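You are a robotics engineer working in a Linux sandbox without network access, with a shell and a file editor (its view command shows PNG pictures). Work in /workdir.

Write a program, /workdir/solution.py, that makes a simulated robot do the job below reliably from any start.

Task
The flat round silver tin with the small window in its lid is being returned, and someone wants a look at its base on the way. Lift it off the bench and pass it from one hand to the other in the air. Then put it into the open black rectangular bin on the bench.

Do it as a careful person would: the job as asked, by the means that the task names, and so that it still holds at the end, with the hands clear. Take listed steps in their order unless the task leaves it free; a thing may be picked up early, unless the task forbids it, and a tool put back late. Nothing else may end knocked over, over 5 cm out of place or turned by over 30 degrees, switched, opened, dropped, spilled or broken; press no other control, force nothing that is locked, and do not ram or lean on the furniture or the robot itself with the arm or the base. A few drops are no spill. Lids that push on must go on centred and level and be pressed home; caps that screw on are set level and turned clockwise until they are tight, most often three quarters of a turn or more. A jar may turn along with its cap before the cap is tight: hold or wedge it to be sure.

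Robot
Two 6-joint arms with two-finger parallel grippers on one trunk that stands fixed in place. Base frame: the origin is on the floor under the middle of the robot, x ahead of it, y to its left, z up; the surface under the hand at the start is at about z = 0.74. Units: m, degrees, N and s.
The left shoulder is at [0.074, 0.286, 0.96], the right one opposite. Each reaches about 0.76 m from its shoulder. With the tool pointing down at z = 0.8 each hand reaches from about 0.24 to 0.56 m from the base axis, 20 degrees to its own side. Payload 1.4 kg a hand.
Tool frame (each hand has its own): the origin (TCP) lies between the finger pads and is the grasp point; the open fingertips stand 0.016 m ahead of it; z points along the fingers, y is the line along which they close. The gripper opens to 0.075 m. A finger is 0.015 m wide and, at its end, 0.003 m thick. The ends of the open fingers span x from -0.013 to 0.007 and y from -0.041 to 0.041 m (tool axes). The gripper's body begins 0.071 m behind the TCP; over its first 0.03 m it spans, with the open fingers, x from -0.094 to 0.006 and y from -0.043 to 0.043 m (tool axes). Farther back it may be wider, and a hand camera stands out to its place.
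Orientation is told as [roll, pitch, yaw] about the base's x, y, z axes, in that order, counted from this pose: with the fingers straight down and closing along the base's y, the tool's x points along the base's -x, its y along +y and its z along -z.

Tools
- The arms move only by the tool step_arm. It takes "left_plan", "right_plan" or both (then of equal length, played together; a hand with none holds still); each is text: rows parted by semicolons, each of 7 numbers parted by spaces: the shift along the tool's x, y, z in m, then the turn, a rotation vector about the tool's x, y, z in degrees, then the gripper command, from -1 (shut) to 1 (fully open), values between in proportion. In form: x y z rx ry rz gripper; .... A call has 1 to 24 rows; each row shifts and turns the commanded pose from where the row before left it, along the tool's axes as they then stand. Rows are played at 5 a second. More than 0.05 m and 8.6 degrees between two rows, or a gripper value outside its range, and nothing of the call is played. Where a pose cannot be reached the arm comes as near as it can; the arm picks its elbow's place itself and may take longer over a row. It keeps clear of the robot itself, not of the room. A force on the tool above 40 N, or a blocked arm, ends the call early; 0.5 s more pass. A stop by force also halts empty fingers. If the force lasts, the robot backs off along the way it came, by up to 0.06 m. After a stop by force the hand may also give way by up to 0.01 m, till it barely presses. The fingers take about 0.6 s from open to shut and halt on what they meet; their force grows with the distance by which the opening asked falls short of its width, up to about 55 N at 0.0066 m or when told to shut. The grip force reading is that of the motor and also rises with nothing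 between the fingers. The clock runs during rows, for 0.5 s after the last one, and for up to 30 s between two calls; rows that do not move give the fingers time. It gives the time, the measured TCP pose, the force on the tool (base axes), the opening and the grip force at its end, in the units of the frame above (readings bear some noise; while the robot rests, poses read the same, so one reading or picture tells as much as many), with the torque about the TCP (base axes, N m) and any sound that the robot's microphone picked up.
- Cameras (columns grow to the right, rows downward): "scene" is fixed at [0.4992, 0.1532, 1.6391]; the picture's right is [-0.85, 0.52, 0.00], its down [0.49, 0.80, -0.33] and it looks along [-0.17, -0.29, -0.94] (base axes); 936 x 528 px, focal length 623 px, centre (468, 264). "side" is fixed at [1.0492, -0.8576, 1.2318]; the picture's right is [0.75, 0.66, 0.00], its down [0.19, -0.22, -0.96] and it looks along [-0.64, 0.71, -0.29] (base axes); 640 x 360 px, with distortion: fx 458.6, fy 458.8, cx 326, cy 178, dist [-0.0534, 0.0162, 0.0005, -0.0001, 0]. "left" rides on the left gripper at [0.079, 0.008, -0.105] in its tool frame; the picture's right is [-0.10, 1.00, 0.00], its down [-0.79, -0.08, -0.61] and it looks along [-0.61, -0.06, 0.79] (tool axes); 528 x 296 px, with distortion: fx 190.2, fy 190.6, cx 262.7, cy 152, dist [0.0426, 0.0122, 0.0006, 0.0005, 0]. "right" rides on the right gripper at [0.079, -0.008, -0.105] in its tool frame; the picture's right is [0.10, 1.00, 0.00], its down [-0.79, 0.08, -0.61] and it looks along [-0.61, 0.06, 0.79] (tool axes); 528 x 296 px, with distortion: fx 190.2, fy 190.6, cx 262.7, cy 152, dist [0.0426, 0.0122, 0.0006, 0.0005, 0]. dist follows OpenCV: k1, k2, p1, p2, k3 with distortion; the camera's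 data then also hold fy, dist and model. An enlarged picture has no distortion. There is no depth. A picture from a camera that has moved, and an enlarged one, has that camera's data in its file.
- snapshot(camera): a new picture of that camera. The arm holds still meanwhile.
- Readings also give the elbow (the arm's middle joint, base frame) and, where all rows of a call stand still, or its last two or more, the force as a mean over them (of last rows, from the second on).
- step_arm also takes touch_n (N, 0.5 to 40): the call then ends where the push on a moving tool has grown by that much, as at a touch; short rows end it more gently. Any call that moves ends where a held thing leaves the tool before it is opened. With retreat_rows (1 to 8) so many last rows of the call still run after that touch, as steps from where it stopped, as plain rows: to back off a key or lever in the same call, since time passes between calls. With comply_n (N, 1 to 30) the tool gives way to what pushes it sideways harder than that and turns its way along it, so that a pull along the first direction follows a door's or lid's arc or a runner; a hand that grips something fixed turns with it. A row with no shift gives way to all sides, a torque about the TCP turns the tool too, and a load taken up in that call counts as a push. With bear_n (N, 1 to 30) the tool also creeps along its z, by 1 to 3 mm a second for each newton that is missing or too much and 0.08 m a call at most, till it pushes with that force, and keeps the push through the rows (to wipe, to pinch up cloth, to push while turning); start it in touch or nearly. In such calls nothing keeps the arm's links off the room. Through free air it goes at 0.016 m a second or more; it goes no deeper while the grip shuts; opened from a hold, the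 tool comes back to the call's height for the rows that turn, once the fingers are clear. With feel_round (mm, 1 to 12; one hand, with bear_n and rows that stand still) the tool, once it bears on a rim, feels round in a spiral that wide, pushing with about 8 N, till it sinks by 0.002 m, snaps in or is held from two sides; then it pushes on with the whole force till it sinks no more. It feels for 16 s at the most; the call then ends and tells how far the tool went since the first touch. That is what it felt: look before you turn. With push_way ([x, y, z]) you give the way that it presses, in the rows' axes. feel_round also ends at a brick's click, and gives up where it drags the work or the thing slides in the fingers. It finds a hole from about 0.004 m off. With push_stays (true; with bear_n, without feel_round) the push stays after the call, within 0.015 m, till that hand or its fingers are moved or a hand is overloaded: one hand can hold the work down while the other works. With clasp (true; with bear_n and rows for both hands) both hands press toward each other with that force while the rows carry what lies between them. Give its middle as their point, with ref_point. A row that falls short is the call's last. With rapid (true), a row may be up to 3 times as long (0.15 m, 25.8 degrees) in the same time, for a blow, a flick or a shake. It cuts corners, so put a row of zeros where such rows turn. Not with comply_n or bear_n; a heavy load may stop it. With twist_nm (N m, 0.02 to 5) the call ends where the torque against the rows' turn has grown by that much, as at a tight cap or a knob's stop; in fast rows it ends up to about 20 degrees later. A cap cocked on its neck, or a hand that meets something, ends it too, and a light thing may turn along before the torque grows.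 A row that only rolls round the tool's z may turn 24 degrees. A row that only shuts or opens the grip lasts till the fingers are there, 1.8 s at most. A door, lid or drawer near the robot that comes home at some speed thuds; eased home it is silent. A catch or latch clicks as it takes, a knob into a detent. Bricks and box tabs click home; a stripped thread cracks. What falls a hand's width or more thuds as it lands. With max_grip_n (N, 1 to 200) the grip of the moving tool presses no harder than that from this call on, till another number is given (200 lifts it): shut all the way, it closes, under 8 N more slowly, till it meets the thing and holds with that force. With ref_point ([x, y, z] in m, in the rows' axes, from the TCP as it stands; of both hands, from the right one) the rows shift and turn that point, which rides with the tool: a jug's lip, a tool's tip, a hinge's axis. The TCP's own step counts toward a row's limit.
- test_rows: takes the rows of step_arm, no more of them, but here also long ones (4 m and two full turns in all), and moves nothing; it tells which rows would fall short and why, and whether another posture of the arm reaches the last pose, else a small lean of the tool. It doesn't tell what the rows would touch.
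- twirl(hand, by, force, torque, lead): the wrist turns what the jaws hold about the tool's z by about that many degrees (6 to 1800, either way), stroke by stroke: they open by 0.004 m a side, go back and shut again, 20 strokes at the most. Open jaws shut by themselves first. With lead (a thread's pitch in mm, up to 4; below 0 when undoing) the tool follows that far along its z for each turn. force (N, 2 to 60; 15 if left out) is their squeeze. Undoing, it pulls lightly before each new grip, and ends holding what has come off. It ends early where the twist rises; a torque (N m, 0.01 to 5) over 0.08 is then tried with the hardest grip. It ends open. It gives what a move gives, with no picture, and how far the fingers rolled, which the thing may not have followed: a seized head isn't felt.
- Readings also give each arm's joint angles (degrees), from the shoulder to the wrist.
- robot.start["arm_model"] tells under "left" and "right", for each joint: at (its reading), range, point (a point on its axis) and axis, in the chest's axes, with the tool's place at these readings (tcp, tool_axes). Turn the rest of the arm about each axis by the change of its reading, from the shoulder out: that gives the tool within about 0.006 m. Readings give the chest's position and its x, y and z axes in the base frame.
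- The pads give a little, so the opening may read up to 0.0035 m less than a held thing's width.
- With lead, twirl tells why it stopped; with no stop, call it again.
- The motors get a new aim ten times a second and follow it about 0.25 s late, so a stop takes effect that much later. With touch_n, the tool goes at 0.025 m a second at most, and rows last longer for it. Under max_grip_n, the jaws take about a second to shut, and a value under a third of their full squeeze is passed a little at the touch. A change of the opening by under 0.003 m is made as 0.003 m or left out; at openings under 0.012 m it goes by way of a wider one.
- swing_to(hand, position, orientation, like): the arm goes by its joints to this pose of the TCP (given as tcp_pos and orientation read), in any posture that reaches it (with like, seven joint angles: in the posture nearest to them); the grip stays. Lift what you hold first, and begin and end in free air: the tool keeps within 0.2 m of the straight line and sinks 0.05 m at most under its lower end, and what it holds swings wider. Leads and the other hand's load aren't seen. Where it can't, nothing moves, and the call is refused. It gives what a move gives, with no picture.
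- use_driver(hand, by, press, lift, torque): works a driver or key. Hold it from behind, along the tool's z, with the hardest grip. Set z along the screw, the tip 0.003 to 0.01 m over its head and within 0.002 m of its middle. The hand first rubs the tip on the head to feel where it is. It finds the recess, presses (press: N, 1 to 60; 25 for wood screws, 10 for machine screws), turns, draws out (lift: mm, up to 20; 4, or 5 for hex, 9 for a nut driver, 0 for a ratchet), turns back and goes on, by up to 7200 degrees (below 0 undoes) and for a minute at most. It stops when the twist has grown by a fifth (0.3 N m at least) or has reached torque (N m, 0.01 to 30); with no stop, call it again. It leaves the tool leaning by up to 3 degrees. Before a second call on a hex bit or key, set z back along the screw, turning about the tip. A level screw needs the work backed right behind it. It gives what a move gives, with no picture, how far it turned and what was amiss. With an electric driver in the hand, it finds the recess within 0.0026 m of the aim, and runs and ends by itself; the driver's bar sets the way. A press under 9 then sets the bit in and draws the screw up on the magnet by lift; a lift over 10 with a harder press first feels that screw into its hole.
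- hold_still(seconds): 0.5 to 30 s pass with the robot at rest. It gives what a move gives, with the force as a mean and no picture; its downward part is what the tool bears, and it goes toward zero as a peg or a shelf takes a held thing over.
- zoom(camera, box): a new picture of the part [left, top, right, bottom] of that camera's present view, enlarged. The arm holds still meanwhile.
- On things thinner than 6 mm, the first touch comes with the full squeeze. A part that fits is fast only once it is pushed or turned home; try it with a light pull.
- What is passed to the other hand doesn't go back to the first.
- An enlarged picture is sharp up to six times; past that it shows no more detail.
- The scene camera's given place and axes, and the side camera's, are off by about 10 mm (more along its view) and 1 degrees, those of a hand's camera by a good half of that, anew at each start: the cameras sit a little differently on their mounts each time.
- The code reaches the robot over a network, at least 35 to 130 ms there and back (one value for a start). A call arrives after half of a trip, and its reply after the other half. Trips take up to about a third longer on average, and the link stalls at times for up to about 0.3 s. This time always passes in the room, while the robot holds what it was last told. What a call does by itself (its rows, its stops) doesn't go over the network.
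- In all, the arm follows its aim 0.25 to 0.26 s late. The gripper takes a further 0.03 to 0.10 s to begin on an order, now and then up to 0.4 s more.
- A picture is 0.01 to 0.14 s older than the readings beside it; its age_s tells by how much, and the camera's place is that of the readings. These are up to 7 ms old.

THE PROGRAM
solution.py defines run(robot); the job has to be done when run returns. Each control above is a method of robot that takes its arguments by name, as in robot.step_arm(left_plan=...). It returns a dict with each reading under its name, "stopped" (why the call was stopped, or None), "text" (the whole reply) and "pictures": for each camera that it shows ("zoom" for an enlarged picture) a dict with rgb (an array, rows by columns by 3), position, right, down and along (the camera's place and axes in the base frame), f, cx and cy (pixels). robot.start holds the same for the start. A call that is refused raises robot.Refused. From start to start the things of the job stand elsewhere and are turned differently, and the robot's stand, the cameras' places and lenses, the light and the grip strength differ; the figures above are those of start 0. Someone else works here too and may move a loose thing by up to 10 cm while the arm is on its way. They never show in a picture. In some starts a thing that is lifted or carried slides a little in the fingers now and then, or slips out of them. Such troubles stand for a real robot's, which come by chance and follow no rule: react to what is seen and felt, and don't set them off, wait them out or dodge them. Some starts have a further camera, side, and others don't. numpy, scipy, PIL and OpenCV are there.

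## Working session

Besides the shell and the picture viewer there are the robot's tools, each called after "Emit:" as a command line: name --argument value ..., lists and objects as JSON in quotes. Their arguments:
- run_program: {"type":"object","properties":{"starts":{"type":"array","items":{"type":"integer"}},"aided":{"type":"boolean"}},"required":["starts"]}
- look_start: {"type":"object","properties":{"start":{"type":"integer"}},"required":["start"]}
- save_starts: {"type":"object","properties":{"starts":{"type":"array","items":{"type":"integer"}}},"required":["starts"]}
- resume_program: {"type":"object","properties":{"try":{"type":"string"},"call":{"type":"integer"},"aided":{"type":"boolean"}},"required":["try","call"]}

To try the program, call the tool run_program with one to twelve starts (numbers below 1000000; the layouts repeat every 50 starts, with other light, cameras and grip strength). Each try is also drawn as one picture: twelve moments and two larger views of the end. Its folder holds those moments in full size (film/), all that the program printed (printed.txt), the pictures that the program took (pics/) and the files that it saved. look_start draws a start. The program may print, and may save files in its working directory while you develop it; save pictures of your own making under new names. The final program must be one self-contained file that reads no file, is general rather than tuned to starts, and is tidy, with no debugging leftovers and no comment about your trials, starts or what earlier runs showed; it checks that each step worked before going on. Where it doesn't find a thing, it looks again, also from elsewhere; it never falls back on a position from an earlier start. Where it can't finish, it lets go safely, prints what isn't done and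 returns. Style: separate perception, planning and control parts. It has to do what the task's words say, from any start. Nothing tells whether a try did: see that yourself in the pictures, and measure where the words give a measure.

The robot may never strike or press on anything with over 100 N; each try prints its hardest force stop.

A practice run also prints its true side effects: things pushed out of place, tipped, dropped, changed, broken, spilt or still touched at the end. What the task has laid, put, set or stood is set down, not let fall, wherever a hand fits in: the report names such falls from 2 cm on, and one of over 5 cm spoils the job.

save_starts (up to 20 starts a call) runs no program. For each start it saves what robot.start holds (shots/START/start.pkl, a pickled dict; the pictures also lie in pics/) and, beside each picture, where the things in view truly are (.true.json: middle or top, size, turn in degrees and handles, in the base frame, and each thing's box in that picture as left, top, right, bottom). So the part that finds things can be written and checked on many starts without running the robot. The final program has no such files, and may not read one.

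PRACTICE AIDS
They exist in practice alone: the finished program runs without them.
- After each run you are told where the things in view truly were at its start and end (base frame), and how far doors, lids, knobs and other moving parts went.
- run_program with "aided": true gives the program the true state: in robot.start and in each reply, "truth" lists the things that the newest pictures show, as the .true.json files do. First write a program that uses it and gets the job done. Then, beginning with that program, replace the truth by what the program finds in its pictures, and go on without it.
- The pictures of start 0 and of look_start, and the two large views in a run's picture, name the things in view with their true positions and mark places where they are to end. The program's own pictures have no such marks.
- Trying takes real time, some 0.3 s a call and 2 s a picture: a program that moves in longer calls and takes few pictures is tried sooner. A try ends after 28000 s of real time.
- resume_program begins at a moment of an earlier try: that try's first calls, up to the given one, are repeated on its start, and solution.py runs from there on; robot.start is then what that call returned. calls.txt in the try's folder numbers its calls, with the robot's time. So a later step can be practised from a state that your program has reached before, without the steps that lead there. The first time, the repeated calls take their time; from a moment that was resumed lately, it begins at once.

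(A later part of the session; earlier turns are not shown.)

```bash
cd /workdir && cat src/b_perception.py
```

```text
# ======================================================================================
# Perception
# ======================================================================================

# The outline of one finger as its hand camera sees it: tool axes, mm, y counted from the pad.
FINGER_BACK = np.array([(6.5, 2.4, 13), (6.5, 3.9, 5), (6.5, 5.6, -5), (6.5, 7.7, -15),
                        (6.5, 12.1, -25), (6.5, 16.3, -35), (6.5, 20.5, -45), (6.5, 23.2, -52)]) / 1000
FINGER_FRONT = np.array([(-8, 0.8, 13), (-14, 0.6, 6), (-22, 0.8, -3), (-31, 1.5, -13),
                         (-40, 2.1, -23), (-50, 3.0, -33)]) / 1000
FINGER_TIP = np.array([6.5, 1.0, 12.7]) / 1000
ALONG_Y = np.array([0.0, 1.0, 0.0])
TONES = np.array([[1 / 3, 1 / 3, 1 / 3], [2, -1, -1], [0, 1.5, -1.5]], np.float32).T
ANY_TONE, BRIGHTNESS, REDNESS = np.zeros(3), np.array([1.0, 0.0, 0.0]), np.array([0.0, 1.0, 0.0])
FAINT_EDGE = 0.1


def camera_pose(picture):
    axes = np.array([picture["right"], picture["down"], picture["along"]], float).T
    return Pose(np.array(picture["position"], float), Rotation.from_matrix(axes).as_matrix())


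class View:
    """A picture with its camera's pose."""

    def __init__(self, picture, pose):
        self.pose = pose
        self.focal = np.array([picture["f"], picture.get("fy", picture["f"])])
        self.centre = np.array([picture["cx"], picture["cy"]]) - 0.5
        self.distortion = picture.get("dist")
        self.colours = cv2.GaussianBlur(picture["rgb"].astype(np.float32), (0, 0), 0.8) + 15
        self.hidden = np.zeros(self.colours.shape[:2], np.uint8)

    def pixels(self, points):
        local = self.pose.inward(points)
        depth = np.maximum(local[..., 2], 0.01)
        x, y = local[..., 0] / depth, local[..., 1] / depth
        if self.distortion is not None:
            k1, k2, p1, p2, k3 = self.distortion
            r2 = np.minimum(x * x + y * y, 4.0)
            bulge = 1 + r2 * (k1 + r2 * (k2 + r2 * k3))
            x, y = (x * bulge + 2 * p1 * x * y + p2 * (r2 + 2 * x * x),
                    y * bulge + 2 * p2 * x * y + p1 * (r2 + 2 * y * y))
        return np.stack([x, y], axis=-1) * self.focal + self.centre

    def pixels_per_metre(self, point):
        return self.focal[0] / np.linalg.norm(point - self.pose.at)

    def hide(self, points):
        """Mark the part of the picture that a convex body with these corners covers."""
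        hull = cv2.convexHull(np.round(self.pixels(points)).astype(np.int32))
        cv2.fillConvexPoly(self.hidden, hull, 1)
        cv2.polylines(self.hidden, [hull], True, 1, thickness=5)

    def hide_gripper(self, tool, opening):
        finger = np.vstack([FINGER_BACK, FINGER_FRONT, [(0.0065, 0, -0.06), (-0.093, 0.003, -0.06)]])
        for side in (1, -1):
            self.hide(tool.outward((finger + ALONG_Y * opening / 2) * [1, side, 1]))
        reach = opening / 2 + 0.028
        self.hide(tool.outward([(x, y, z) for x in (0.008, -0.093) for y in (-reach, reach)
                                for z in (-0.054, -0.13)]))

    def read(self, pixels):
        """The colours at these pixels, and whether each is in plain sight."""
        flat = pixels.reshape(-1, 2).astype(np.float32)
        rows = np.resize(flat, (len(flat) // 4096 + 1, 4096, 2))
        colours = cv2.remap(self.colours, rows, None, cv2.INTER_LINEAR, borderMode=cv2.BORDER_REPLICATE)
        hidden = cv2.remap(self.hidden, rows, None, cv2.INTER_NEAREST, borderValue=1)
        return (colours.reshape(-1, 3)[:len(flat)].reshape(pixels.shape[:-1] + (3,)),
                hidden.reshape(-1)[:len(flat)].reshape(pixels.shape[:-1]) == 0)

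    def tones(self, pixels):
        """As `read`, but as log brightness, redness and yellowness, which the light changes little."""
        colours, in_sight = self.read(pixels)
        return np.log(colours) @ TONES, in_sight

    def tones_at(self, points):
        return self.tones(self.pixels(points))


@dataclass
class Outline:
    """Edge points of a thing. `rising` points to the side of an edge that has more of the tone `cue`."""

    points: np.ndarray
    tangents: np.ndarray
    rising: np.ndarray
    cue: np.ndarray

    @staticmethod
    def of(points, tangents, rising=0.0, cue=ANY_TONE):
        return Outline(*np.broadcast_arrays(np.asarray(points, float), tangents, rising, cue))

    @staticmethod
    def of_line(start, end, count, rising=0.0, cue=ANY_TONE):
        shares = (np.arange(count)[:, None] + 0.5) / count
        return Outline.of(start + shares * (end - start), unit(end - start), rising, cue)

    @staticmethod
    def joined(parts):
        return Outline(*(np.vstack([getattr(part, name) for part in parts])
                         for name in ("points", "tangents", "rising", "cue")))


@dataclass
class Sighting:
    """Where a thing was seen, the share of its outline in sight and the share of that which fits."""

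    pose: Pose
    in_sight: float
    fitting: float


def edge_directions(view, pose, outline):
    """The outline's pixels, with the directions along it and across it (to the rising side)."""
    pixels = view.pixels(pose.outward(outline.points))
    along = unit(view.pixels(pose.outward(outline.points + 1e-4 * outline.tangents)) - pixels + 1e-12)
    across = np.stack([-along[:, 1], along[:, 0]], axis=-1)
    rising = view.pixels(pose.outward(outline.points + 1e-4 * outline.rising)) - pixels
    return pixels, along, np.where((rising * across).sum(axis=1, keepdims=True) < 0, -across, across)


def nearby_edges(view, pose, outline, reach):
    """For each outline point, its few best edges: how many pixels off they lie and how clear they are."""
    pixels, along, across = edge_directions(view, pose, outline)
    offsets = np.arange(-np.ceil(reach) - 1.25, np.ceil(reach) + 1.3, 0.25)
    line = pixels[:, None] + offsets[:, None] * across[:, None]
    colours = np.mean([view.read(line + aside * along[:, None])[0] for aside in (-1.5, 0, 1.5)], axis=0)
    steps = np.log(colours[:, 8:] / colours[:, :-8]) @ TONES
    linear = (colours[:, 8:] - colours[:, :-8]).mean(axis=2) / colours.mean(axis=(1, 2))[:, None]
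    steps[..., 0] = linear
    strength = np.where(outline.cue.any(axis=1)[:, None], np.einsum("pkt,pt->pk", steps, outline.cue),
                        np.linalg.norm(steps, axis=2))
    middle = np.maximum(strength[:, 1:-1], 0)
    peaks = middle * (middle >= strength[:, 2:]) * (middle > strength[:, :-2]) * view.read(line[:, 5:-5])[1]
    best = np.argsort(-peaks, axis=1)[:, :6]
    peaks = np.take_along_axis(peaks, best, axis=1)
    return offsets[5:-5][best], peaks ** 2 / (peaks ** 2 + FAINT_EDGE ** 2)


def best_step(slopes, offsets, clearness, changes, reach, tries):
    """The step in the fitted values that lays most outline points on edges, sought from many beginnings."""
    size = slopes.shape[1]
    narrowing = np.linalg.cholesky(np.linalg.inv(np.eye(size) + 0.5 * slopes.T @ slopes / len(slopes) / reach ** 2))
    steps = np.random.default_rng(0).normal(size=(tries, size)) @ narrowing.T
    steps[0] = 0
    for blur in np.r_[np.geomspace(max(reach / 3, 0.8), 0.8, 8), 0.8]:
        misses = offsets - (steps @ slopes.T)[..., None]
        pulls = clearness / (1 + (misses / blur) ** 2) ** 2
        chosen = pulls.argmax(axis=2)[..., None]
        weights = np.take_along_axis(pulls, chosen, axis=2)[..., 0] / (2 * blur ** 2)
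        aims = np.take_along_axis(np.broadcast_to(offsets, misses.shape), chosen, axis=2)[..., 0]
        stiffness = (slopes.T * weights[:, None]) @ slopes + np.eye(size)
        steps = np.linalg.solve(stiffness, ((weights * aims) @ slopes - changes)[..., None])[..., 0]
    support = (clearness / (1 + (offsets - (steps @ slopes.T)[..., None]) ** 2)).max(axis=2).sum(axis=1)
    return steps[np.argmax(support - ((changes + steps) ** 2).sum(axis=1))]


def fit_outline(view, place, outline_from, spread, reach):
    """Robust fit of a thing's outline to the edges within `reach` pixels of it.

    `place` gives the thing's pose for a vector of changes whose likely sizes are `spread`;
    `outline_from` gives its outline for the camera's position in the thing's frame.
    """
    changes = np.zeros(len(spread))
    for window, tries in ((reach, 150), (reach / 2, 60), (3.0, 20), (2.0, 1)):
        pose = place(changes * spread)
        outline = outline_from(pose.inward(view.pose.at))
        pixels, _, across = edge_directions(view, pose, outline)
        slopes = np.stack([
            ((view.pixels(place((changes + 0.01 * step) * spread).outward(outline.points)) - pixels)
             * across).sum(axis=1) / 0.01 for step in np.eye(len(spread))], axis=1)
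        changes += best_step(slopes, *nearby_edges(view, pose, outline, max(window, 2.0)), changes, window, tries)
    pose = place(changes * spread)
    outline = outline_from(pose.inward(view.pose.at))
    offsets, clearness = nearby_edges(view, pose, outline, 2.0)
    in_sight = view.tones_at(pose.outward(outline.points))[1]
    fits = in_sight & ((np.abs(offsets) <= 1.25) & (clearness > 0.3)).any(axis=1)
    return Sighting(pose, float(in_sight.mean()), float(fits.sum() / max(in_sight.sum(), 1)))


def grid(*ranges):
    return np.stack(np.meshgrid(*ranges, indexing="ij"), axis=-1).reshape(-1, len(ranges))


def best_apart(scores, places, apart, count):
    """Indices of the highest scores whose places lie some way from each other."""
    scores, chosen = scores.copy(), []
    while len(chosen) < count and len(scores) and scores.max() > 0:
        chosen.append(int(scores.argmax()))
        scores[np.linalg.norm(places - places[chosen[-1]], axis=1) < apart] = 0
    return chosen


def mean_where(values, wanted):
    return (values * wanted).sum(axis=-1) / np.maximum(wanted.sum(axis=-1), 1)


# ---- The hand camera's place on its gripper ------------------------------------------

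def finger_outline(opening):
    parts = []
    for side in (1, -1):
        for edge in (FINGER_BACK, FINGER_FRONT):
            corners = (edge + ALONG_Y * opening / 2) * [1, side, 1]
            parts += [Outline.of_line(a, b, 3) for a, b in zip(corners, corners[1:])]
        parts.append(Outline.of([(FINGER_TIP + ALONG_Y * opening / 2) * [1, side, 1]] * 3, ALONG_Y))
    return Outline.joined(parts)


def find_mount(picture, nominal, opening):
    """The hand camera's true pose in the tool frame, from the fingers in its picture."""
    view = View(picture, Pose(np.zeros(3), np.eye(3)))
    outline = finger_outline(opening)
    normals = edge_directions(view, nominal.inverse(), outline)[2]
    shifts = grid(np.arange(-13, 13.1), np.arange(-13.5, 14, 1.5), np.arange(-26, 27, 2.0)) / 1000
    pixels = view.pixels(nominal.inward(outline.points) - shifts[:, None])
    steps = np.linalg.norm(view.tones(pixels + 1.5 * normals)[0] - view.tones(pixels - 1.5 * normals)[0], axis=2)
    rough = nominal.shifted(nominal.axes @ shifts[np.argmax((steps / (steps + 0.15)).mean(axis=1))])
    fit = fit_outline(view, lambda change: rough.nudged(change).inverse(), lambda _: outline,
                      np.array([0.006] * 3 + [0.5] * 3), 3.5)
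    return Sighting(fit.pose.inverse(), fit.in_sight, fit.fitting)


# ---- The tin: its frame lies in its middle, with z out of the face that is seen --------

def spokes(count):
    angles = np.arange(count) * 2 * np.pi / count
    return np.stack([np.cos(angles), np.sin(angles), np.zeros(count)], axis=1)


def tin_hull(tin):
    return tin.outward(np.vstack([TIN_RADIUS * spokes(16) + side * UP * TIN_HEIGHT / 2 for side in (1, -1)]))


def tin_outline(camera, with_window):
    out, top = spokes(48), UP * TIN_HEIGHT / 2
    along = np.cross(UP, out)
    parts = [Outline.of(TIN_RADIUS * out + top, along, -out, BRIGHTNESS)]
    if with_window:
        parts.append(Outline.of(WINDOW_RADIUS * out[::2] + top, along[::2], out[::2], BRIGHTNESS))
    return Outline.joined(parts)


def tin_likeness(view, places, axes, with_window):
    """How much the picture looks like the tin's top face at each of these places (at most 1)."""
    out, top = spokes(16), UP * TIN_HEIGHT / 2
    probes = np.vstack([0.025 * out, 0.041 * out, 0.012 * out[::2], 0.005 * out[::4]]) + top
    tones, in_sight = view.tones_at(places[:, None] + probes @ axes.T)
    face, around, middle = np.split(tones[..., 0], [16, 32], axis=1)
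    face_seen, around_seen, middle_seen = np.split(in_sight, [16, 32], axis=1)
    level = mean_where(face, face_seen)[:, None]
    stands_out = mean_where(np.tanh((face - around) / 0.25), face_seen & around_seen)
    uneven = mean_where(np.abs(face - level), face_seen)
    colour = np.abs(mean_where(tones[:, :16, 1], face_seen)) + np.abs(mean_where(tones[:, :16, 2], face_seen))
    window = np.tanh(mean_where(level - middle, middle_seen) / 0.25)
    score = (0.6 * stands_out + 0.4 * window if with_window else stands_out) - 2 * uneven - 0.3 * colour
    return score * ((face_seen & around_seen).mean(axis=1) > 0.4)


def fit_tin(view, rough, spread, with_window=True):
    def place(change):
        return rough * upright(0, 0, 0).nudged(np.r_[change, 0.0])

    return fit_outline(view, place, lambda camera: tin_outline(camera, with_window), spread,
                       0.007 * view.pixels_per_metre(rough.at))


def find_tin(view, places, axes, slant, with_window=True):
    """The tin near one of these places, turned within about `slant` degrees of these axes, or None."""
    places = places[view.tones_at(places)[1]]
    if len(places) == 0:
        return None
    scores = tin_likeness(view, places, axes, with_window)
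    found = []
    for index in best_apart(scores, places, 0.02, 4):
        fit = fit_tin(view, Pose(places[index], axes), np.array([0.02] * 3 + [slant] * 2), with_window)
        likeness = tin_likeness(view, fit.pose.at[None], fit.pose.axes, with_window)[0]
        if fit.fitting > 0.65 and fit.in_sight > 0.5 and likeness > 0.3:
            found.append((likeness + fit.fitting, fit))
    return max(found, key=lambda pair: pair[0])[1] if found else None


def body_outline(camera):
    """All edges of the tin that a camera at this place in its frame can see."""
    out = spokes(48)
    along = np.cross(UP, out)
    facing = out @ camera > TIN_RADIUS
    parts = []
    for side in (1, -1):
        face = side * UP * TIN_HEIGHT / 2
        slope = side * unit(camera - face)[2]
        seen = facing | (slope > 0.05)
        parts.append(Outline.of(TIN_RADIUS * out[seen] + face, along[seen]))
        if side == 1 and slope > 0.15:
            parts.append(Outline.of(WINDOW_RADIUS * out[::2] + face, along[::2], out[::2], BRIGHTNESS))
        graze = np.degrees(np.arccos(min(TIN_RADIUS / np.linalg.norm(camera[:2]), 1)))
        flank = TIN_RADIUS * turn("z", bearing(camera) + side * graze)[:, 0]
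        parts.append(Outline.of_line(flank - 0.9 * face, flank + 0.9 * face, 7))
    return Outline.joined(parts)


def body_likeness(view, pose, shifts):
    """How well edges follow the tin's outline round a smooth, colourless wall, for each shift of `pose`."""
    camera = pose.inward(view.pose.at)
    outline = body_outline(camera)
    _, along, across = edge_directions(view, pose, outline)
    pixels = view.pixels(pose.outward(outline.points) + shifts[:, None])
    steps = [np.linalg.norm(view.tones(pixels + 1.5 * way)[0] - view.tones(pixels - 1.5 * way)[0], axis=2)
             for way in (across, along)]
    edges = mean_where((steps[0] - steps[1]) / (steps[0] + steps[1] + 0.15), view.read(pixels)[1])
    wall = TIN_RADIUS * turn("z", bearing(camera) + np.arange(-50, 51, 12.5)[:, None])[..., 0]
    upper, lower = (view.tones_at(pose.outward(wall + side * UP * 0.007) + shifts[:, None])[0] for side in (1, -1))
    colour = np.linalg.norm((upper + lower)[..., 1:] / 2, axis=2).mean(axis=1)
    return edges - 0.5 * colour - 0.5 * np.linalg.norm(upper - lower, axis=2).mean(axis=1)


def find_raised_tin(view, expected, reach, slant):
    """The tin in the air, within about `reach` and `slant` degrees of where it is expected, or None."""
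    ray = unit(expected.at - view.pose.at)
    sideways = np.arange(-reach, reach + 1e-6, 1.5 / view.pixels_per_metre(expected.at))
    shifts = grid(sideways, sideways, np.arange(-reach, reach + 1e-6, 0.01)) @ turn_between(UP, ray).T
    scores = body_likeness(view, expected, shifts) - 0.1 * (np.linalg.norm(shifts, axis=1) / reach) ** 2
    found = []
    for index in best_apart(scores + 1, shifts, 0.006, 6):
        rough = expected.shifted(shifts[index])
        fit = fit_outline(view, lambda change, rough=rough: rough * upright(0, 0, 0).nudged(np.r_[change, 0.0]),
                          body_outline, np.array([0.006] * 3 + [slant] * 2), 5.0)
        found.append((fit.fitting + body_likeness(view, fit.pose, np.zeros((1, 3)))[0], fit))
    score, fit = max(found, key=lambda pair: pair[0])
    note("raised", score=score, fit=fit)
    return fit if score > 0.75 and fit.in_sight > 0.5 else None


def places_near(centre, reach, step):
    """A level grid of places round `centre`."""
    offsets = np.arange(-reach, reach + step / 2, step)
    return centre + grid(offsets, offsets, [0.0])


def on_bench(view, point, height):
    """Where the camera's ray through `point` comes down to this height over the bench."""
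    ray = point - view.pose.at
    return view.pose.at + ray * (BENCH_Z + height - view.pose.at[2]) / ray[2]


def find_clutter(view, tin):
    """Places round the tin where the picture shows something of another colour than wood or grey."""
    places = places_near(tin.at, 0.1, 0.004)
    view.hide(tin_hull(tin))
    tones, in_sight = view.tones_at(places)
    colours = tones[:, 1:]
    wood = np.median(colours[in_sight], axis=0)
    share = np.clip(colours @ wood / (wood @ wood), -0.3, 1.6)
    strange = in_sight & (np.linalg.norm(colours - share[:, None] * wood, axis=1) > 0.4)
    side = round(len(places) ** 0.5)
    solid = cv2.morphologyEx(strange.reshape(side, side).astype(np.uint8), cv2.MORPH_OPEN, np.ones((2, 2)))
    return places[solid.ravel() > 0]


# ---- The bin: its frame lies on the bench under its middle ----------------------------

BIN_CORNERS = np.c_[np.array([(1, -1), (1, 1), (-1, 1), (-1, -1)]) * BIN_HALF, np.zeros(4)]
BIN_SIDES = [(BIN_CORNERS[index], BIN_CORNERS[(index + 1) % 4], outward)
             for index, outward in enumerate(spokes(4))]


def bin_outline(camera):
    """The bin's silhouette, with the redder bench beyond it, and the edges of its lighter rim."""
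    rim = UP * BIN_HEIGHT
    facing = [(camera - start) @ outward > 0 for start, _, outward in BIN_SIDES]
    parts = []
    for index, (start, end, outward) in enumerate(BIN_SIDES):
        trim = 0.008 * unit(end - start)
        first, last = start + trim, end - trim
        count = round(np.linalg.norm(end - start) / 0.008)
        foot = 0 if facing[index] else rim
        parts.append(Outline.of_line(first + foot, last + foot, count, outward, REDNESS))
        if facing[index]:
            parts.append(Outline.of_line(first + rim, last + rim, count // 2, -outward, BRIGHTNESS))
        else:
            inner = rim - BIN_WALL * outward
            parts.append(Outline.of_line(first + inner, last + inner, count // 2, outward, BRIGHTNESS))
        if facing[index] != facing[index - 1]:
            corner = start - 0.001 * np.sign(start)
            beyond = np.sign(start)
            parts.append(Outline.of_line(corner + 0.1 * rim, corner + 0.9 * rim, 7, beyond, REDNESS))
    return Outline.joined(parts)


def fit_bin(view, rough, shift, slant):
    """The bin within about `shift` of a rough pose and `slant` degrees of level."""
    return fit_outline(view, rough.nudged, bin_outline, np.array([shift, shift, min(shift, 0.015), slant, slant, 4.0]),
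                       2 * shift * view.pixels_per_metre(rough.at))


def bin_likeness(view, places, axes):
    """How much the picture looks like a dark, colourless box on redder or brighter ground at each place."""
    contrast, seen, inner_tones = [], [], []
    for start, end, outward in BIN_SIDES:
        side = np.linspace(start, end, 11)[1::2]
        facing = (view.pose.at - places - axes @ start) @ (axes @ outward) > 0
        inner, inner_seen = view.tones_at(places[:, None] + (side - 0.011 * outward + UP * BIN_HEIGHT) @ axes.T)
        outer, outer_seen = view.tones_at(places[:, None] + (side + 0.011 * outward) @ axes.T
                                          + ~facing[:, None, None] * BIN_HEIGHT * axes[:, 2])
        contrast.append(np.tanh((outer - inner) @ [0.7, 1.0, 0.0] / 0.3))
        seen.append(inner_seen & outer_seen)
        inner_tones.append(inner)
    contrast, seen, inner_tones = (np.concatenate(part, axis=1) for part in (contrast, seen, inner_tones))
    redness = inner_tones[..., 1]
    uneven = mean_where(np.abs(redness - mean_where(redness, seen)[:, None]), seen)
    return (mean_where(contrast, seen) - 2 * uneven) * np.minimum(seen.mean(axis=1) / 0.7, 1)


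def find_bin(view, places, slant, yaws=None):
    """The bin near one of these places and yaws, standing within about `slant` degrees of level, or None."""
    tones, in_sight = view.tones_at(places[:, None] + UP * BIN_HEIGHT + 0.04 * spokes(8))
    redness = tones[..., 1]
    plain = mean_where(np.abs(redness - mean_where(redness, in_sight)[:, None]), in_sight) < 0.08
    places = places[plain & in_sight.any(axis=1) & (mean_where(redness, in_sight) < 0.25)]
    if len(places) == 0:
        return None
    yaws = np.arange(0, 180, 7.5) if yaws is None else yaws
    scores = np.array([bin_likeness(view, places, turn("z", yaw)) for yaw in yaws])
    found = []
    for index in best_apart(scores.max(axis=0), places, 0.018, 5):
        rough = upright(*places[index], yaws[scores[:, index].argmax()])
        fit = fit_bin(view, rough, 0.015, slant)
        likeness = bin_likeness(view, fit.pose.at[None], fit.pose.axes)[0]
        if fit.fitting > 0.55 and fit.in_sight > 0.35 and likeness > 0.25:
            found.append((likeness + fit.fitting, fit))
    return max(found, key=lambda pair: pair[0])[1] if found else None
```

```bash
cd /workdir && cat src/c_planning.py
```

```text
# ======================================================================================
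# Planning
# ======================================================================================

class Kinematics:
    """One arm: a turning base, three pitch joints in one plane, a sideways wrist and a roll.

    `skew` turns the tool's axes as the motors tell them into the axes that it truly has.
    """

    MOVING = [0, 1, 3, 4, 5, 6]

    def __init__(self, start, side):
        model = start["arm_model"][side]
        chest = Pose(np.array(start["chest position"]), np.array(start["chest axes"]).T)
        self.flip = np.diag([1.0, 1.0 if side == "right" else -1.0, 1.0])
        self.skew = np.eye(3)
        self.home = np.array(model["at"])[self.MOVING]
        self.limits = np.array(model["range"])[self.MOVING]
        self.pivots = chest.outward(np.array(model["point"])[self.MOVING])
        self.axes = unit(np.array(model["axis"])[self.MOVING] @ chest.axes.T)
        tool_axes = Rotation.from_matrix(np.array(model["tool_axes"]).T).as_matrix()
        self.tool = chest * Pose(np.array(model["tcp"]), tool_axes)
        wrist = self.pivots[5] + self.axes[5] * ((self.pivots[4] - self.pivots[5]) @ self.axes[5])
        self.wrist_in_tool = self.tool.inward(wrist)
        self.base = self.pivots[0] * [1, 1, 0]
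        self.shoulder = np.array([np.linalg.norm((self.pivots[1] - self.base)[:2]), self.pivots[1][2]])
        self.links = np.linalg.norm(np.diff([*self.pivots[1:4], wrist], axis=0), axis=1)
        self.signs = np.sign([self.axes[0] @ UP, 1, 1, 1,
                              np.cross(self.axes[4], self.tool.axes[:, 2]) @ self.axes[1],
                              self.axes[5] @ self.tool.axes[:, 2]])
        self.zero = self.home - self.signs * self._angles(self.tool.at, self.tool.axes)[0]

    def own(self, pose):
        """This arm's counterpart of a pose that is given for the right arm."""
        return Pose(self.flip @ pose.at, self.flip @ pose.axes @ self.flip)

    def _angles(self, at, axes):
        """Geometric joint angles for tool poses, and the reach that is left over."""
        upper, fore, last = self.links
        axes = axes @ self.skew.T
        wrist = at + axes @ self.wrist_in_tool - self.base
        outward = unit(wrist * [1, 1, 0])
        across = np.cross(UP, outward)
        x, z = axes[..., 0], axes[..., 2]
        pitch = np.arctan2((z * outward).sum(-1), z[..., 2])
        pitch = np.where(pitch < -np.pi / 4, pitch + 2 * np.pi, pitch)
        out = (wrist * outward).sum(-1) - last * np.sin(pitch) - self.shoulder[0]
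        rise = wrist[..., 2] - last * np.cos(pitch) - self.shoulder[1]
        span = np.hypot(out, rise)
        elbow = np.arccos(np.clip((span ** 2 - upper ** 2 - fore ** 2) / (2 * upper * fore), -1, 1))
        shoulder = np.arctan2(out, rise) - np.arctan2(fore * np.sin(elbow), upper + fore * np.cos(elbow))
        unrolled = np.cos(pitch)[..., None] * outward - np.sin(pitch)[..., None] * UP
        angles = [np.arctan2(outward[..., 1], outward[..., 0]), shoulder, elbow, pitch - shoulder - elbow,
                  np.arcsin(np.clip((z * across).sum(-1), -1, 1)),
                  np.arctan2((x * np.cross(z, unrolled)).sum(-1), (x * unrolled).sum(-1))]
        return np.degrees(np.stack(angles, axis=-1)), upper + fore - span

    def joints(self, pose):
        return self.zero + self.signs * self._angles(pose.at, pose.axes)[0]

    def slack(self, at, axes):
        """How far tool poses lie inside the arm's range, in metres; a joint's degree counts 3 mm."""
        angles, reach = self._angles(at, axes)
        joints = self.zero + self.signs * angles
        inside = np.minimum(joints - self.limits[:, 0], self.limits[:, 1] - joints).min(axis=-1)
        return np.minimum(reach, 0.003 * (inside - 1))

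    def least_slack(self, poses):
        return self.slack(np.array([pose.at for pose in poses]), np.array([pose.axes for pose in poses])).min()

    def pose(self, joints):
        pose = self.tool.turned(self.skew)
        for pivot, axis, change in reversed(list(zip(self.pivots, self.axes, joints - self.home))):
            rotation = turn_by(axis * change)
            pose = Pose(pivot - rotation @ pivot, rotation) * pose
        return pose


# ---- Shapes ---------------------------------------------------------------------------

# Slices of a finger, in mm: z, how far its wedge reaches along -x, and its thickness.
FINGER_SLICES = [(16, -6, 3), (6, -14, 5), (-4, -23, 7), (-14, -32, 10), (-24, -41, 14),
                 (-34, -51, 19), (-44, -64, 24), (-54, -93, 28), (-63, -93, 28)]
LOWEST_FINGER_CORNER = np.array([0.0065, 0.0, 0.016])


def hand_points(opening):
    """Points on the surface of a hand, with its wrist and camera, in the tool frame."""
    half = 500 * opening
    points = [(x, side * y, z) for z, far, thick in FINGER_SLICES for side in (1, -1)
              for y in (half, half + thick) for x in np.linspace(far, 7, int((7 - far) / 12) + 2)]
    points += [(x, y, z) for z in (-63, -73, -83) for x in np.linspace(-94, 7, 9) for y in np.linspace(-43, 43, 7)
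               if x in (-94, 7) or abs(y) == 43]
    points += [(30 * x - 44, 30 * y, z) for x, y, _ in spokes(10) for z in range(-95, -190, -15)]
    points += [(-94, y, -104) for y in (-18, 0, 18)]
    points += [(x, 0, -113) for x in range(-8, 80, 12)]
    points += [(88 + x, y, z - 115) for x, z in ((14, 2), (2, -14), (-14, -2), (-2, 14)) for y in (-19, 0, 19)]
    return np.array(points) / 1000


def beyond_walls(points):
    """How far points in the bin's frame lie outside the middle of its walls, seen from above."""
    beyond = np.abs(points[..., :2]) - (BIN_HALF - BIN_WALL / 2)
    return np.linalg.norm(np.maximum(beyond, 0), axis=-1) + np.minimum(beyond.max(axis=-1), 0)


def wall_distance(points):
    """Distance from points in the bin's frame to its walls."""
    return np.hypot(beyond_walls(points), np.maximum(points[..., 2] - BIN_HEIGHT, 0)) - BIN_WALL / 2


def rim_grip(tilt):
    """The tool in the tin's frame, gripping across it from above and leaning back by `tilt`."""
    axes = turn("y", -tilt) @ POINTING_DOWN
    return Pose(UP * (0.005 - TIN_HEIGHT / 2) - axes @ LOWEST_FINGER_CORNER, axes)


def face_grip(heading, hand_up):
    """The tool in the tin's frame, gripping lid and base; its y points up or down as `hand_up` is 1 or -1."""
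    ahead = turn("z", heading)[:, 0]
    axes = np.stack([np.cross(hand_up * UP, ahead), hand_up * UP, ahead], axis=1)
    return Pose(axes @ [0.003, 0.0, -0.017], axes)


def shortfall(value, wanted):
    return np.maximum(wanted - value, 0)


def cheapest(options):
    """Of pairs of a cost and a choice, the cheapest choice, or None if there are none."""
    return min(options, key=lambda option: option[0])[1] if options else None


# ---- Picking up -----------------------------------------------------------------------

TRUNK_FRONT = 0.15
CAMERA_IN_TOOL = np.array([0.079, 0.0, -0.105])


@dataclass
class Pick:
    """A way to take the tin off the bench: the heading of the approach and the hand's tilt."""

    heading: float
    tilt: float

    def grip(self, tin_at):
        return upright(*tin_at, self.heading) * rim_grip(self.tilt)

    def hover(self, tin_at):
        """Just short of the grip, with the fingers above the lid and the camera high enough to see it."""
        grip = self.grip(tin_at)
        rise = max(0.028, tin_at[2] + 0.072 - grip.outward(CAMERA_IN_TOOL)[2])
        return grip.shifted(turn("z", self.heading) @ [-0.032, 0.0, rise])

    def overlook(self, tin_at):
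        """High enough to see the tin's surroundings and to clear what stands on the bench."""
        return self.hover(tin_at).shifted(turn("z", self.heading) @ [-0.015, 0.0, 0.09])


def plan_pick(arm, tin_at, bin_pose, clutter):
    """The reachable pick that keeps clear of the bin, the clutter and the robot, or None."""
    radial = bearing(tin_at - arm.base)
    hand = hand_points(FULL_OPENING)
    near = cKDTree(clutter) if len(clutter) else None
    options = []
    for swing, tilt in grid(np.arange(-80, 81, 10), np.arange(0, 55.1, 2.5)):
        pick = Pick(radial + swing, tilt)
        grip, hover = pick.grip(tin_at), pick.hover(tin_at)
        stations = [grip, grip.toward(hover, 0.5), hover, pick.overlook(tin_at)]
        slack = arm.least_slack(stations)
        if slack < 0:
            continue
        points = np.vstack([station.outward(hand) for station in stations])
        room = min(points[:, 0].min() - TRUNK_FRONT, wall_distance(bin_pose.inward(points)).min())
        leeway = 1.0 if near is None else near.query(points[points[:, 2] < tin_at[2] + 0.04])[0].min()
        cost = (0.1 * abs(tilt - 35) + 0.2 * shortfall(tilt, 25) + 0.4 * shortfall(45, tilt) + 0.04 * abs(swing)
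                + 400 * shortfall(slack, 0.012) + 300 * shortfall(room, 0.03) + 2000 * shortfall(room, 0.012)
                + 200 * shortfall(leeway, 0.025) + 1000 * shortfall(leeway, 0.012))
        options.append((cost, pick))
    return cheapest(options)


# ---- Showing and passing; poses are given for the right arm, or with it as the giver ---

REST = Pose(np.array([0.33, -0.33, 0.98]), turn("y", -15) @ POINTING_DOWN)
SHOWING_PLACE = np.array([0.50, -0.18, 0.97])
RECEIVING_GRIP = face_grip(195, -1)


def plan_showing(arm, held):
    """A tool pose that turns the held tin's base out to the room."""
    options = []
    for heading, spin in grid(np.arange(-30, 31, 15), np.arange(60, 301, 15)):
        tool = arm.own(Pose(SHOWING_PLACE, turn("zyz", [spin, -90, heading]))) * held.inverse()
        options.append((1000 * shortfall(arm.least_slack([tool]), 0.045) + 0.2 * abs(heading) + 0.02 * spin, tool))
    return cheapest(options)


@dataclass
class Receiving:
    """The taking hand's way to a tin that the other hand holds by its rim."""

    tin: Pose
    in_tin: Pose

    def grip(self, short=0.0):
        grip = self.tin * self.in_tin
        return grip.shifted(-short * grip.axes[:, 2])

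    def overlook(self):
        """From above and well back, where the camera sees the lid."""
        lid_side = np.sign(self.in_tin.axes[2, 1])
        raised = self.grip().turned(turn("x", 25 * lid_side))
        return raised.shifted(raised.axes @ [0.0, 0.055 * lid_side, -0.145])


def plan_passing(giver, taker, held, bin_pose):
    """Where to pass the tin: in easy reach of both arms and, if that can be, not over the bin."""
    options = []
    for x, y, yaw in grid([0.38, 0.42, 0.46], [-0.17, -0.13, -0.09, -0.05], [60, 70, 80, 90]):
        way = Receiving(giver.own(Pose(np.array([x, y, 0.93]), turn("yz", [-20, yaw]))), giver.own(RECEIVING_GRIP))
        slack = min(giver.least_slack([way.tin * held.inverse()]),
                    taker.least_slack([way.overlook(), way.grip(0.07), way.grip()]))
        aside = beyond_walls(bin_pose.inward(way.tin.at))
        options.append((300 * shortfall(slack, 0.045) + 40 * shortfall(aside, 0.07) + 0.01 * abs(yaw - 80), way))
    return cheapest(options)


# ---- Laying down ----------------------------------------------------------------------

LOOKING_DISTANCE = 0.17
RIM_DISTANCE = 0.09


@dataclass
class Placing:
    """A way to set the tin down: the tool in the bin's frame at the touch, and its way in and out."""

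    tool: Pose
    way_out: np.ndarray
    opening: float
    room: float

    def station(self, bin_pose, distance):
        return bin_pose * self.tool.shifted(distance * self.way_out)


def resting_height(slant):
    """Height of the tin's middle when it stands on its edge, `slant` degrees from lying flat."""
    return TIN_RADIUS * np.sin(np.radians(slant)) + TIN_HEIGHT / 2 * np.cos(np.radians(slant))


def plan_placing(arm, bin_pose, held, grip_width, present):
    """The reachable way into the bin that leaves the tin flattest and the hand clear of the walls, or None.

    Of like ways it takes the one nearest to the `present` tool pose. The hand stays on the robot's
    side of the bin's far edge, behind which tall things may stand.
    """
    opening = min(grip_width + 0.03, FULL_OPENING)
    body = np.vstack([hand_points(opening), tin_hull(held)])
    spots = grid(np.arange(-0.04, 0.041, 0.005), np.arange(-0.072, 0.073, 0.008), [BIN_FLOOR])
    radial = bearing(bin_pose.at - arm.base)
    far_edge = bin_pose.outward(BIN_CORNERS)[:, 0].max()
    options = []
    for swing, tilt, roll in grid(np.arange(-70, 71, 10), np.arange(0, 56, 5), [-90, 0, 90]):
        world_axes = turn("z", radial + swing) @ turn("y", -tilt) @ POINTING_DOWN @ turn("z", roll)
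        slant = angle_between(world_axes @ held.axes[:, 2], UP)
        if slant > 62:
            continue
        axes = bin_pose.axes.T @ world_axes
        way_out = unit(UP - axes[:, 2])
        ats = spots + resting_height(slant) * UP - axes @ held.at
        slack = np.min([arm.slack(bin_pose.outward(ats + distance * way_out),
                                  np.broadcast_to(world_axes, (len(ats), 3, 3)))
                        for distance in (0, RIM_DISTANCE, LOOKING_DISTANCE)], axis=0)
        ats, slack = ats[slack > 0.002], slack[slack > 0.002]
        if len(ats) == 0:
            continue
        points = np.vstack([body @ axes.T + distance * way_out for distance in (0, 0.015, 0.03, 0.05)])
        room = wall_distance(ats[:, None] + points[points[:, 2] + ats[0, 2] < BIN_HEIGHT + 0.03]).min(axis=1)
        behind = far_edge - bin_pose.outward(ats + 0.05 * way_out)[:, 0] - (body @ world_axes.T)[:, 0].max()
        costs = (0.06 * slant + 0.012 * abs(swing) + 0.005 * present.gap_to(Pose(present.at, world_axes))[1]
                 + 300 * shortfall(slack, 0.018) + 150 * shortfall(room, 0.022) + 500 * shortfall(room, 0.012)
                 + 100 * shortfall(behind, 0.04) * (far_edge > 0.6))
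        best = int(costs.argmin())
        options.append((costs[best], Placing(Pose(ats[best], axes), way_out, opening, float(room[best]))))
    return cheapest(options)
```

```bash
cd /workdir && cat src/d_control.py && cat src/e_job.py && cat lib.py
```

```text
# ======================================================================================
# Control
# ======================================================================================

ROWS_PER_CALL = 24
ROW_SHIFT = 0.04
ROW_TURN = 7.5
GRIP_FORCE = 35


class Setback(Exception):
    """A step did not work out."""


def evenly_along(path, pace):
    """Poses along `path` (a function of 0 to 1) that lie one row apart at this share of full speed."""
    shares = np.linspace(0, 1, 25)
    poses = [path(share) for share in shares]
    gaps = np.array([a.gap_to(b) for a, b in zip(poses, poses[1:])])
    rows = np.r_[0, np.cumsum((gaps / [ROW_SHIFT, ROW_TURN]).max(axis=1) / pace + 1e-9)]
    marks = np.linspace(0, rows[-1], int(rows[-1]) + 2)
    return [path(share) for share in np.interp(marks, rows, shares)]


class Hand:
    """One arm with its gripper and camera. `held` is the tin's pose in the tool frame, or None."""

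    def __init__(self, robot, side):
        self.robot, self.side = robot, side
        self.arm = Kinematics(robot.start, side)
        self.asked_opening = FULL_OPENING
        self.held = None
        self.held_width = 0.0
        self._note(robot.start)
        picture = robot.start["pictures"][side]
        self.told_mount = self.reading.inverse() * camera_pose(picture)
        self.mount = find_mount(picture, self.told_mount, self.opening).pose

    @property
    def pose(self):
        return self.reading.turned(self.arm.skew)

    def _note(self, reply):
        self.reading = Pose(np.array(reply[f"{self.side}_tcp_pos"]),
                            turn("xyz", reply[f"{self.side}_orientation"]) @ POINTING_DOWN)
        self.opening = reply[f"{self.side}_grip_width"]

    def _play(self, poses, **limits):
        """Lead the tool from the first of these poses through the others; tell why it stopped, if it did."""
        poses = [pose.turned(self.arm.skew.T) for pose in poses]
        grip = 2 * self.asked_opening / FULL_OPENING - 1
        rows = [" ".join(f"{value:.5f}" for value in (*step.at, *turn_vector(step.axes), grip))
                for step in (a.inverse() * b for a, b in zip(poses, poses[1:]))]
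        for first in range(0, len(rows), ROWS_PER_CALL):
            plan = "; ".join(rows[first:first + ROWS_PER_CALL])
            reply = self.robot.step_arm(**{f"{self.side}_plan": plan}, **limits)
            self._note(reply)
            self.check_hold()
            if reply["stopped"]:
                return reply["stopped"]
        return None

    def check_hold(self):
        if self.held is not None and self.opening < 0.6 * self.held_width:
            self.held = None
            raise Setback(f"the tin slipped out of the {self.side} hand")

    def wait(self, seconds):
        self._note(self.robot.hold_still(seconds=seconds))
        self.check_hold()

    def slide(self, goal, pace=1.0, **limits):
        """Move in a straight line; tell why the move stopped, if it did."""
        start = self.pose
        return self._play(evenly_along(lambda share: start.toward(goal, share), pace), **limits)

    def settle(self, goal, within=0.0015, pace=1.0):
        """Move in a straight line, and make up for what the soft joints fall short."""
        for _ in range(4):
            if self.slide(goal, pace):
                raise Setback(f"the {self.side} arm was stopped on its way")
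            distance, angle = self.pose.gap_to(goal)
            if distance < within and angle < 2:
                return
        if distance > 0.02 or angle > 10:
            raise Setback(f"the {self.side} arm can't get to where it is needed")

    def travel(self, goal, within=0.008):
        """Move with all joints turning evenly, which keeps them in range."""
        start, end = self.arm.joints(self.pose), self.arm.joints(goal)
        if self._play(evenly_along(lambda share: self.arm.pose(start + share * (end - start)), 1.0)):
            raise Setback(f"the {self.side} arm was stopped on its way")
        if self.pose.gap_to(goal)[0] > within:
            self.settle(goal, within)

    def feel_toward(self, goal, force, early):
        """Creep to `goal` or to a touch at most `early` before it; tell whether it came that far."""
        for _ in range(4):
            before = self.pose
            touched = self.slide(goal, 0.12, touch_n=force)
            if not touched or self.pose.gap_to(goal)[0] < early:
                return True
            if self.pose.gap_to(before)[0] < 0.001:
                break
        return False

    def open(self, opening=FULL_OPENING):
        self.held, self.asked_opening = None, opening
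        self._play([self.pose] * 2)

    def shut_on(self, held, width):
        """Shut the fingers; tell whether they now hold something as wide as expected."""
        self.asked_opening = 0.0
        self._play([self.pose] * 2, max_grip_n=GRIP_FORCE)
        self.wait(0.5)
        if -0.0055 < self.opening - width < 0.003:
            self.held, self.held_width = held, self.opening
        return self.held is not None

    def look(self):
        picture = self.robot.snapshot(camera=self.side)["pictures"][self.side]
        self.reading = camera_pose(picture) * self.told_mount.inverse()
        view = View(picture, self.pose * self.mount)
        note("look", hand=self)
        view.hide_gripper(self.pose, self.opening)
        if self.held is not None:
            view.hide(tin_hull(self.pose * self.held))
        return view

    def level_by(self, seen):
        """Learn the tool's skew from a thing that truly stands level; tell where that thing then is."""
        in_tool = self.pose.inverse() * seen
        self.arm.skew = self.reading.axes.T @ turn_between(seen.axes[:, 2], UP) @ self.pose.axes
        return self.pose * in_tool


# ======================================================================================
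# The job
# ======================================================================================

def run(robot):
    left, right = Hand(robot, "left"), Hand(robot, "right")
    picture = robot.start["pictures"]["scene"]
    view = View(picture, camera_pose(picture))
    tin = find_tin(view, bench_places((0.52, -0.1), (0.3, 0.35), 0.005, TIN_HEIGHT / 2), np.eye(3), 1.0).pose
    bin_pose = find_bin(view, bench_places((0.52, 0.08), (0.22, 0.25), 0.01, 0), 1.0).pose
    tin_at = np.r_[tin.at[:2], BENCH_Z + TIN_HEIGHT / 2]
    bin_pose = upright(*bin_pose.at[:2], BENCH_Z, bearing(bin_pose.axes[:, 0]))
    note("scene", tin=tin_at, bin=bin_pose)
    left.travel(REST["left"])
    pick = plan_pick(right.arm, tin_at, bin_pose, 35)
    right.travel(pick.overlook(tin_at))
    for reach in (0.13, 0.03, 0.02):
        seen = find_tin(right.look(), bench_places(tin_at[:2], (reach, reach), 0.005, tin_at[2] - BENCH_Z), np.eye(3), 5.0)
        note("pick look", hand=right, seen=seen)
        if seen:
            tin_at = right.level_by(seen.pose).at
        if reach == 0.13:
            u = right.look().pixels(tin_at + 0.0125 * UP)
            box = np.clip([u[0] - 60, u[1] - 45, u[0] + 60, u[1] + 45], 0, [528, 296, 528, 296])
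            robot.zoom(camera="right", box=[int(v) for v in box])
            pick = plan_pick(right.arm, tin_at, bin_pose, 35)
            note("pick", pick=pick)
        right.settle(pick.hover(tin_at))
    note("reached", ok=right.feel_toward(pick.grip(tin_at), 10, 0.005), gap=right.pose.inward(pick.grip(tin_at).at))
    right.look()
    note("shut", ok=right.shut_on(right.pose.inverse() * upright(*tin_at, pick.heading), 2 * TIN_RADIUS), w=right.opening)
    right.slide(right.pose.shifted(0.13 * UP))
    right.look()
    right.travel(plan_showing(right.arm, right.held))
    right.wait(2)
    right.travel(PASSING_PLACE * right.held.inverse())
    tin = right.pose * right.held
    left.travel(receiving_stations(tin)[0])
    seen = find_tin(left.look(), tin.at + grid(*[np.arange(-0.04, 0.041, 0.005)] * 3), tin.axes, 7.0)
    note("pass look", hand=left, seen=seen, expected=tin)
    _, in_line, grip = receiving_stations(tin)
    left.settle(in_line.shifted(0.05 * tin.axes[:, 2] - 0.03 * grip.axes[:, 2]), 0.006)
    left.look()
    left.settle(in_line, 0.004)
    left.look()
    note("reached", ok=left.feel_toward(grip, 10, 0.005), gap=left.pose.inward(grip.at))
    left.look()
    note("shut", ok=left.shut_on(left.pose.inverse() * tin, TIN_HEIGHT), w=left.opening)
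    tin_now = right.pose * right.held
    right.open()
    right.slide(right.pose.shifted(tin_now.axes @ [-0.06, 0, 0.04]), 0.5)
    right.travel(REST["right"])
    left.wait(0.5)
    placing = plan_placing(left.arm, bin_pose, left.held, left.opening)
    left.travel(placing.station(bin_pose, 0.13))
    for reach in (0.12, 0.03):
        seen = find_bin(left.look(), bench_places(bin_pose.at[:2], (reach, reach), 0.01, bin_pose.at[2] - BENCH_Z), 5.0)
        note("bin look", hand=left, seen=seen)
        if seen:
            bin_pose = left.level_by(seen.pose)
        if reach == 0.12:
            placing = plan_placing(left.arm, bin_pose, left.held, left.opening)
            note("placing", room=placing.room, tilt=angle_between(placing.tool.axes[:, 2], -UP))
            left.travel(placing.station(bin_pose, 0.085))
        left.settle(placing.station(bin_pose, 0.085), 0.002)
    left.settle(placing.station(bin_pose, 0.025), 0.002, 0.4)
    note("reached", ok=left.feel_toward(placing.station(bin_pose, 0).shifted(-0.004 * UP), 6, 0.01), gap=left.pose.at - placing.station(bin_pose, 0).at)
    left.look()
    left.open(placing.opening)
    left.look()
    left.slide(placing.station(bin_pose, 0.05), 0.2)
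    left.slide(placing.station(bin_pose, 0.13), 0.6)
    left.look()
    left.travel(REST["left"])
    robot.snapshot(camera="scene")
import glob,pickle,sys,time
exec(''.join(open(f).read() for f in sorted(glob.glob('/workdir/src/[a-d]_*.py'))))
def note(*a,**k): pass
from kin import load,ori2R
np.set_printoptions(precision=1,suppress=True,linewidth=200)
_cache={}
def load_run(run):
    if run not in _cache:
        if len(_cache)>3: _cache.clear()
        _cache[run]=(pickle.load(open(f'/workdir/runs/{run}/log.pkl','rb')),pickle.load(open(f'/workdir/runs/{run}/notes.pkl','rb')))
    return _cache[run]
def P(t): return None if t is None else Pose(t[0],t[1])
def truth(reply,name):
    for x in reply.get('truth') or []:
        if x['name']==name: return x
def hand_view(run,n,skew=True):
    log,notes=load_run(run)
    h=[v['hand'] for k,w,v in notes if k==n and w=='look'][0]
    tool=P(h['reading']).turned(h['skew'] if skew else np.eye(3)); pic=list(log[n][2]['pictures'].values())[0]
    v=View(pic,tool*P(h['mount'])); v.hide_gripper(tool,h['opening'])
    return v,tool,h,pic
def draw(pic,view,items,scale=1,box=None):
    im=cv2.resize(pic['rgb'][...,::-1],None,fx=scale,fy=scale,interpolation=cv2.INTER_CUBIC).copy()
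    for pts,col in items:
        for u in view.pixels(pts): cv2.circle(im,(int((u[0]+.5)*scale),int((u[1]+.5)*scale)),1,col,-1)
    if box is not None:
        c,r=box; im=cv2.getRectSubPix(im,(int(2*r*scale),int(2*r*scale)),(float(c[0]*scale),float(c[1]*scale)))
    return im
def sheet(ims,cols,out='/workdir/viz/m.png'):
    while len(ims)%cols: ims.append(np.zeros_like(ims[0]))
    cv2.imwrite(out,np.vstack([np.hstack(ims[i:i+cols]) for i in range(0,len(ims),cols)]))
def label(im,t): cv2.putText(im,str(t),(4,14),0,0.45,(0,255,255),1); return im
```

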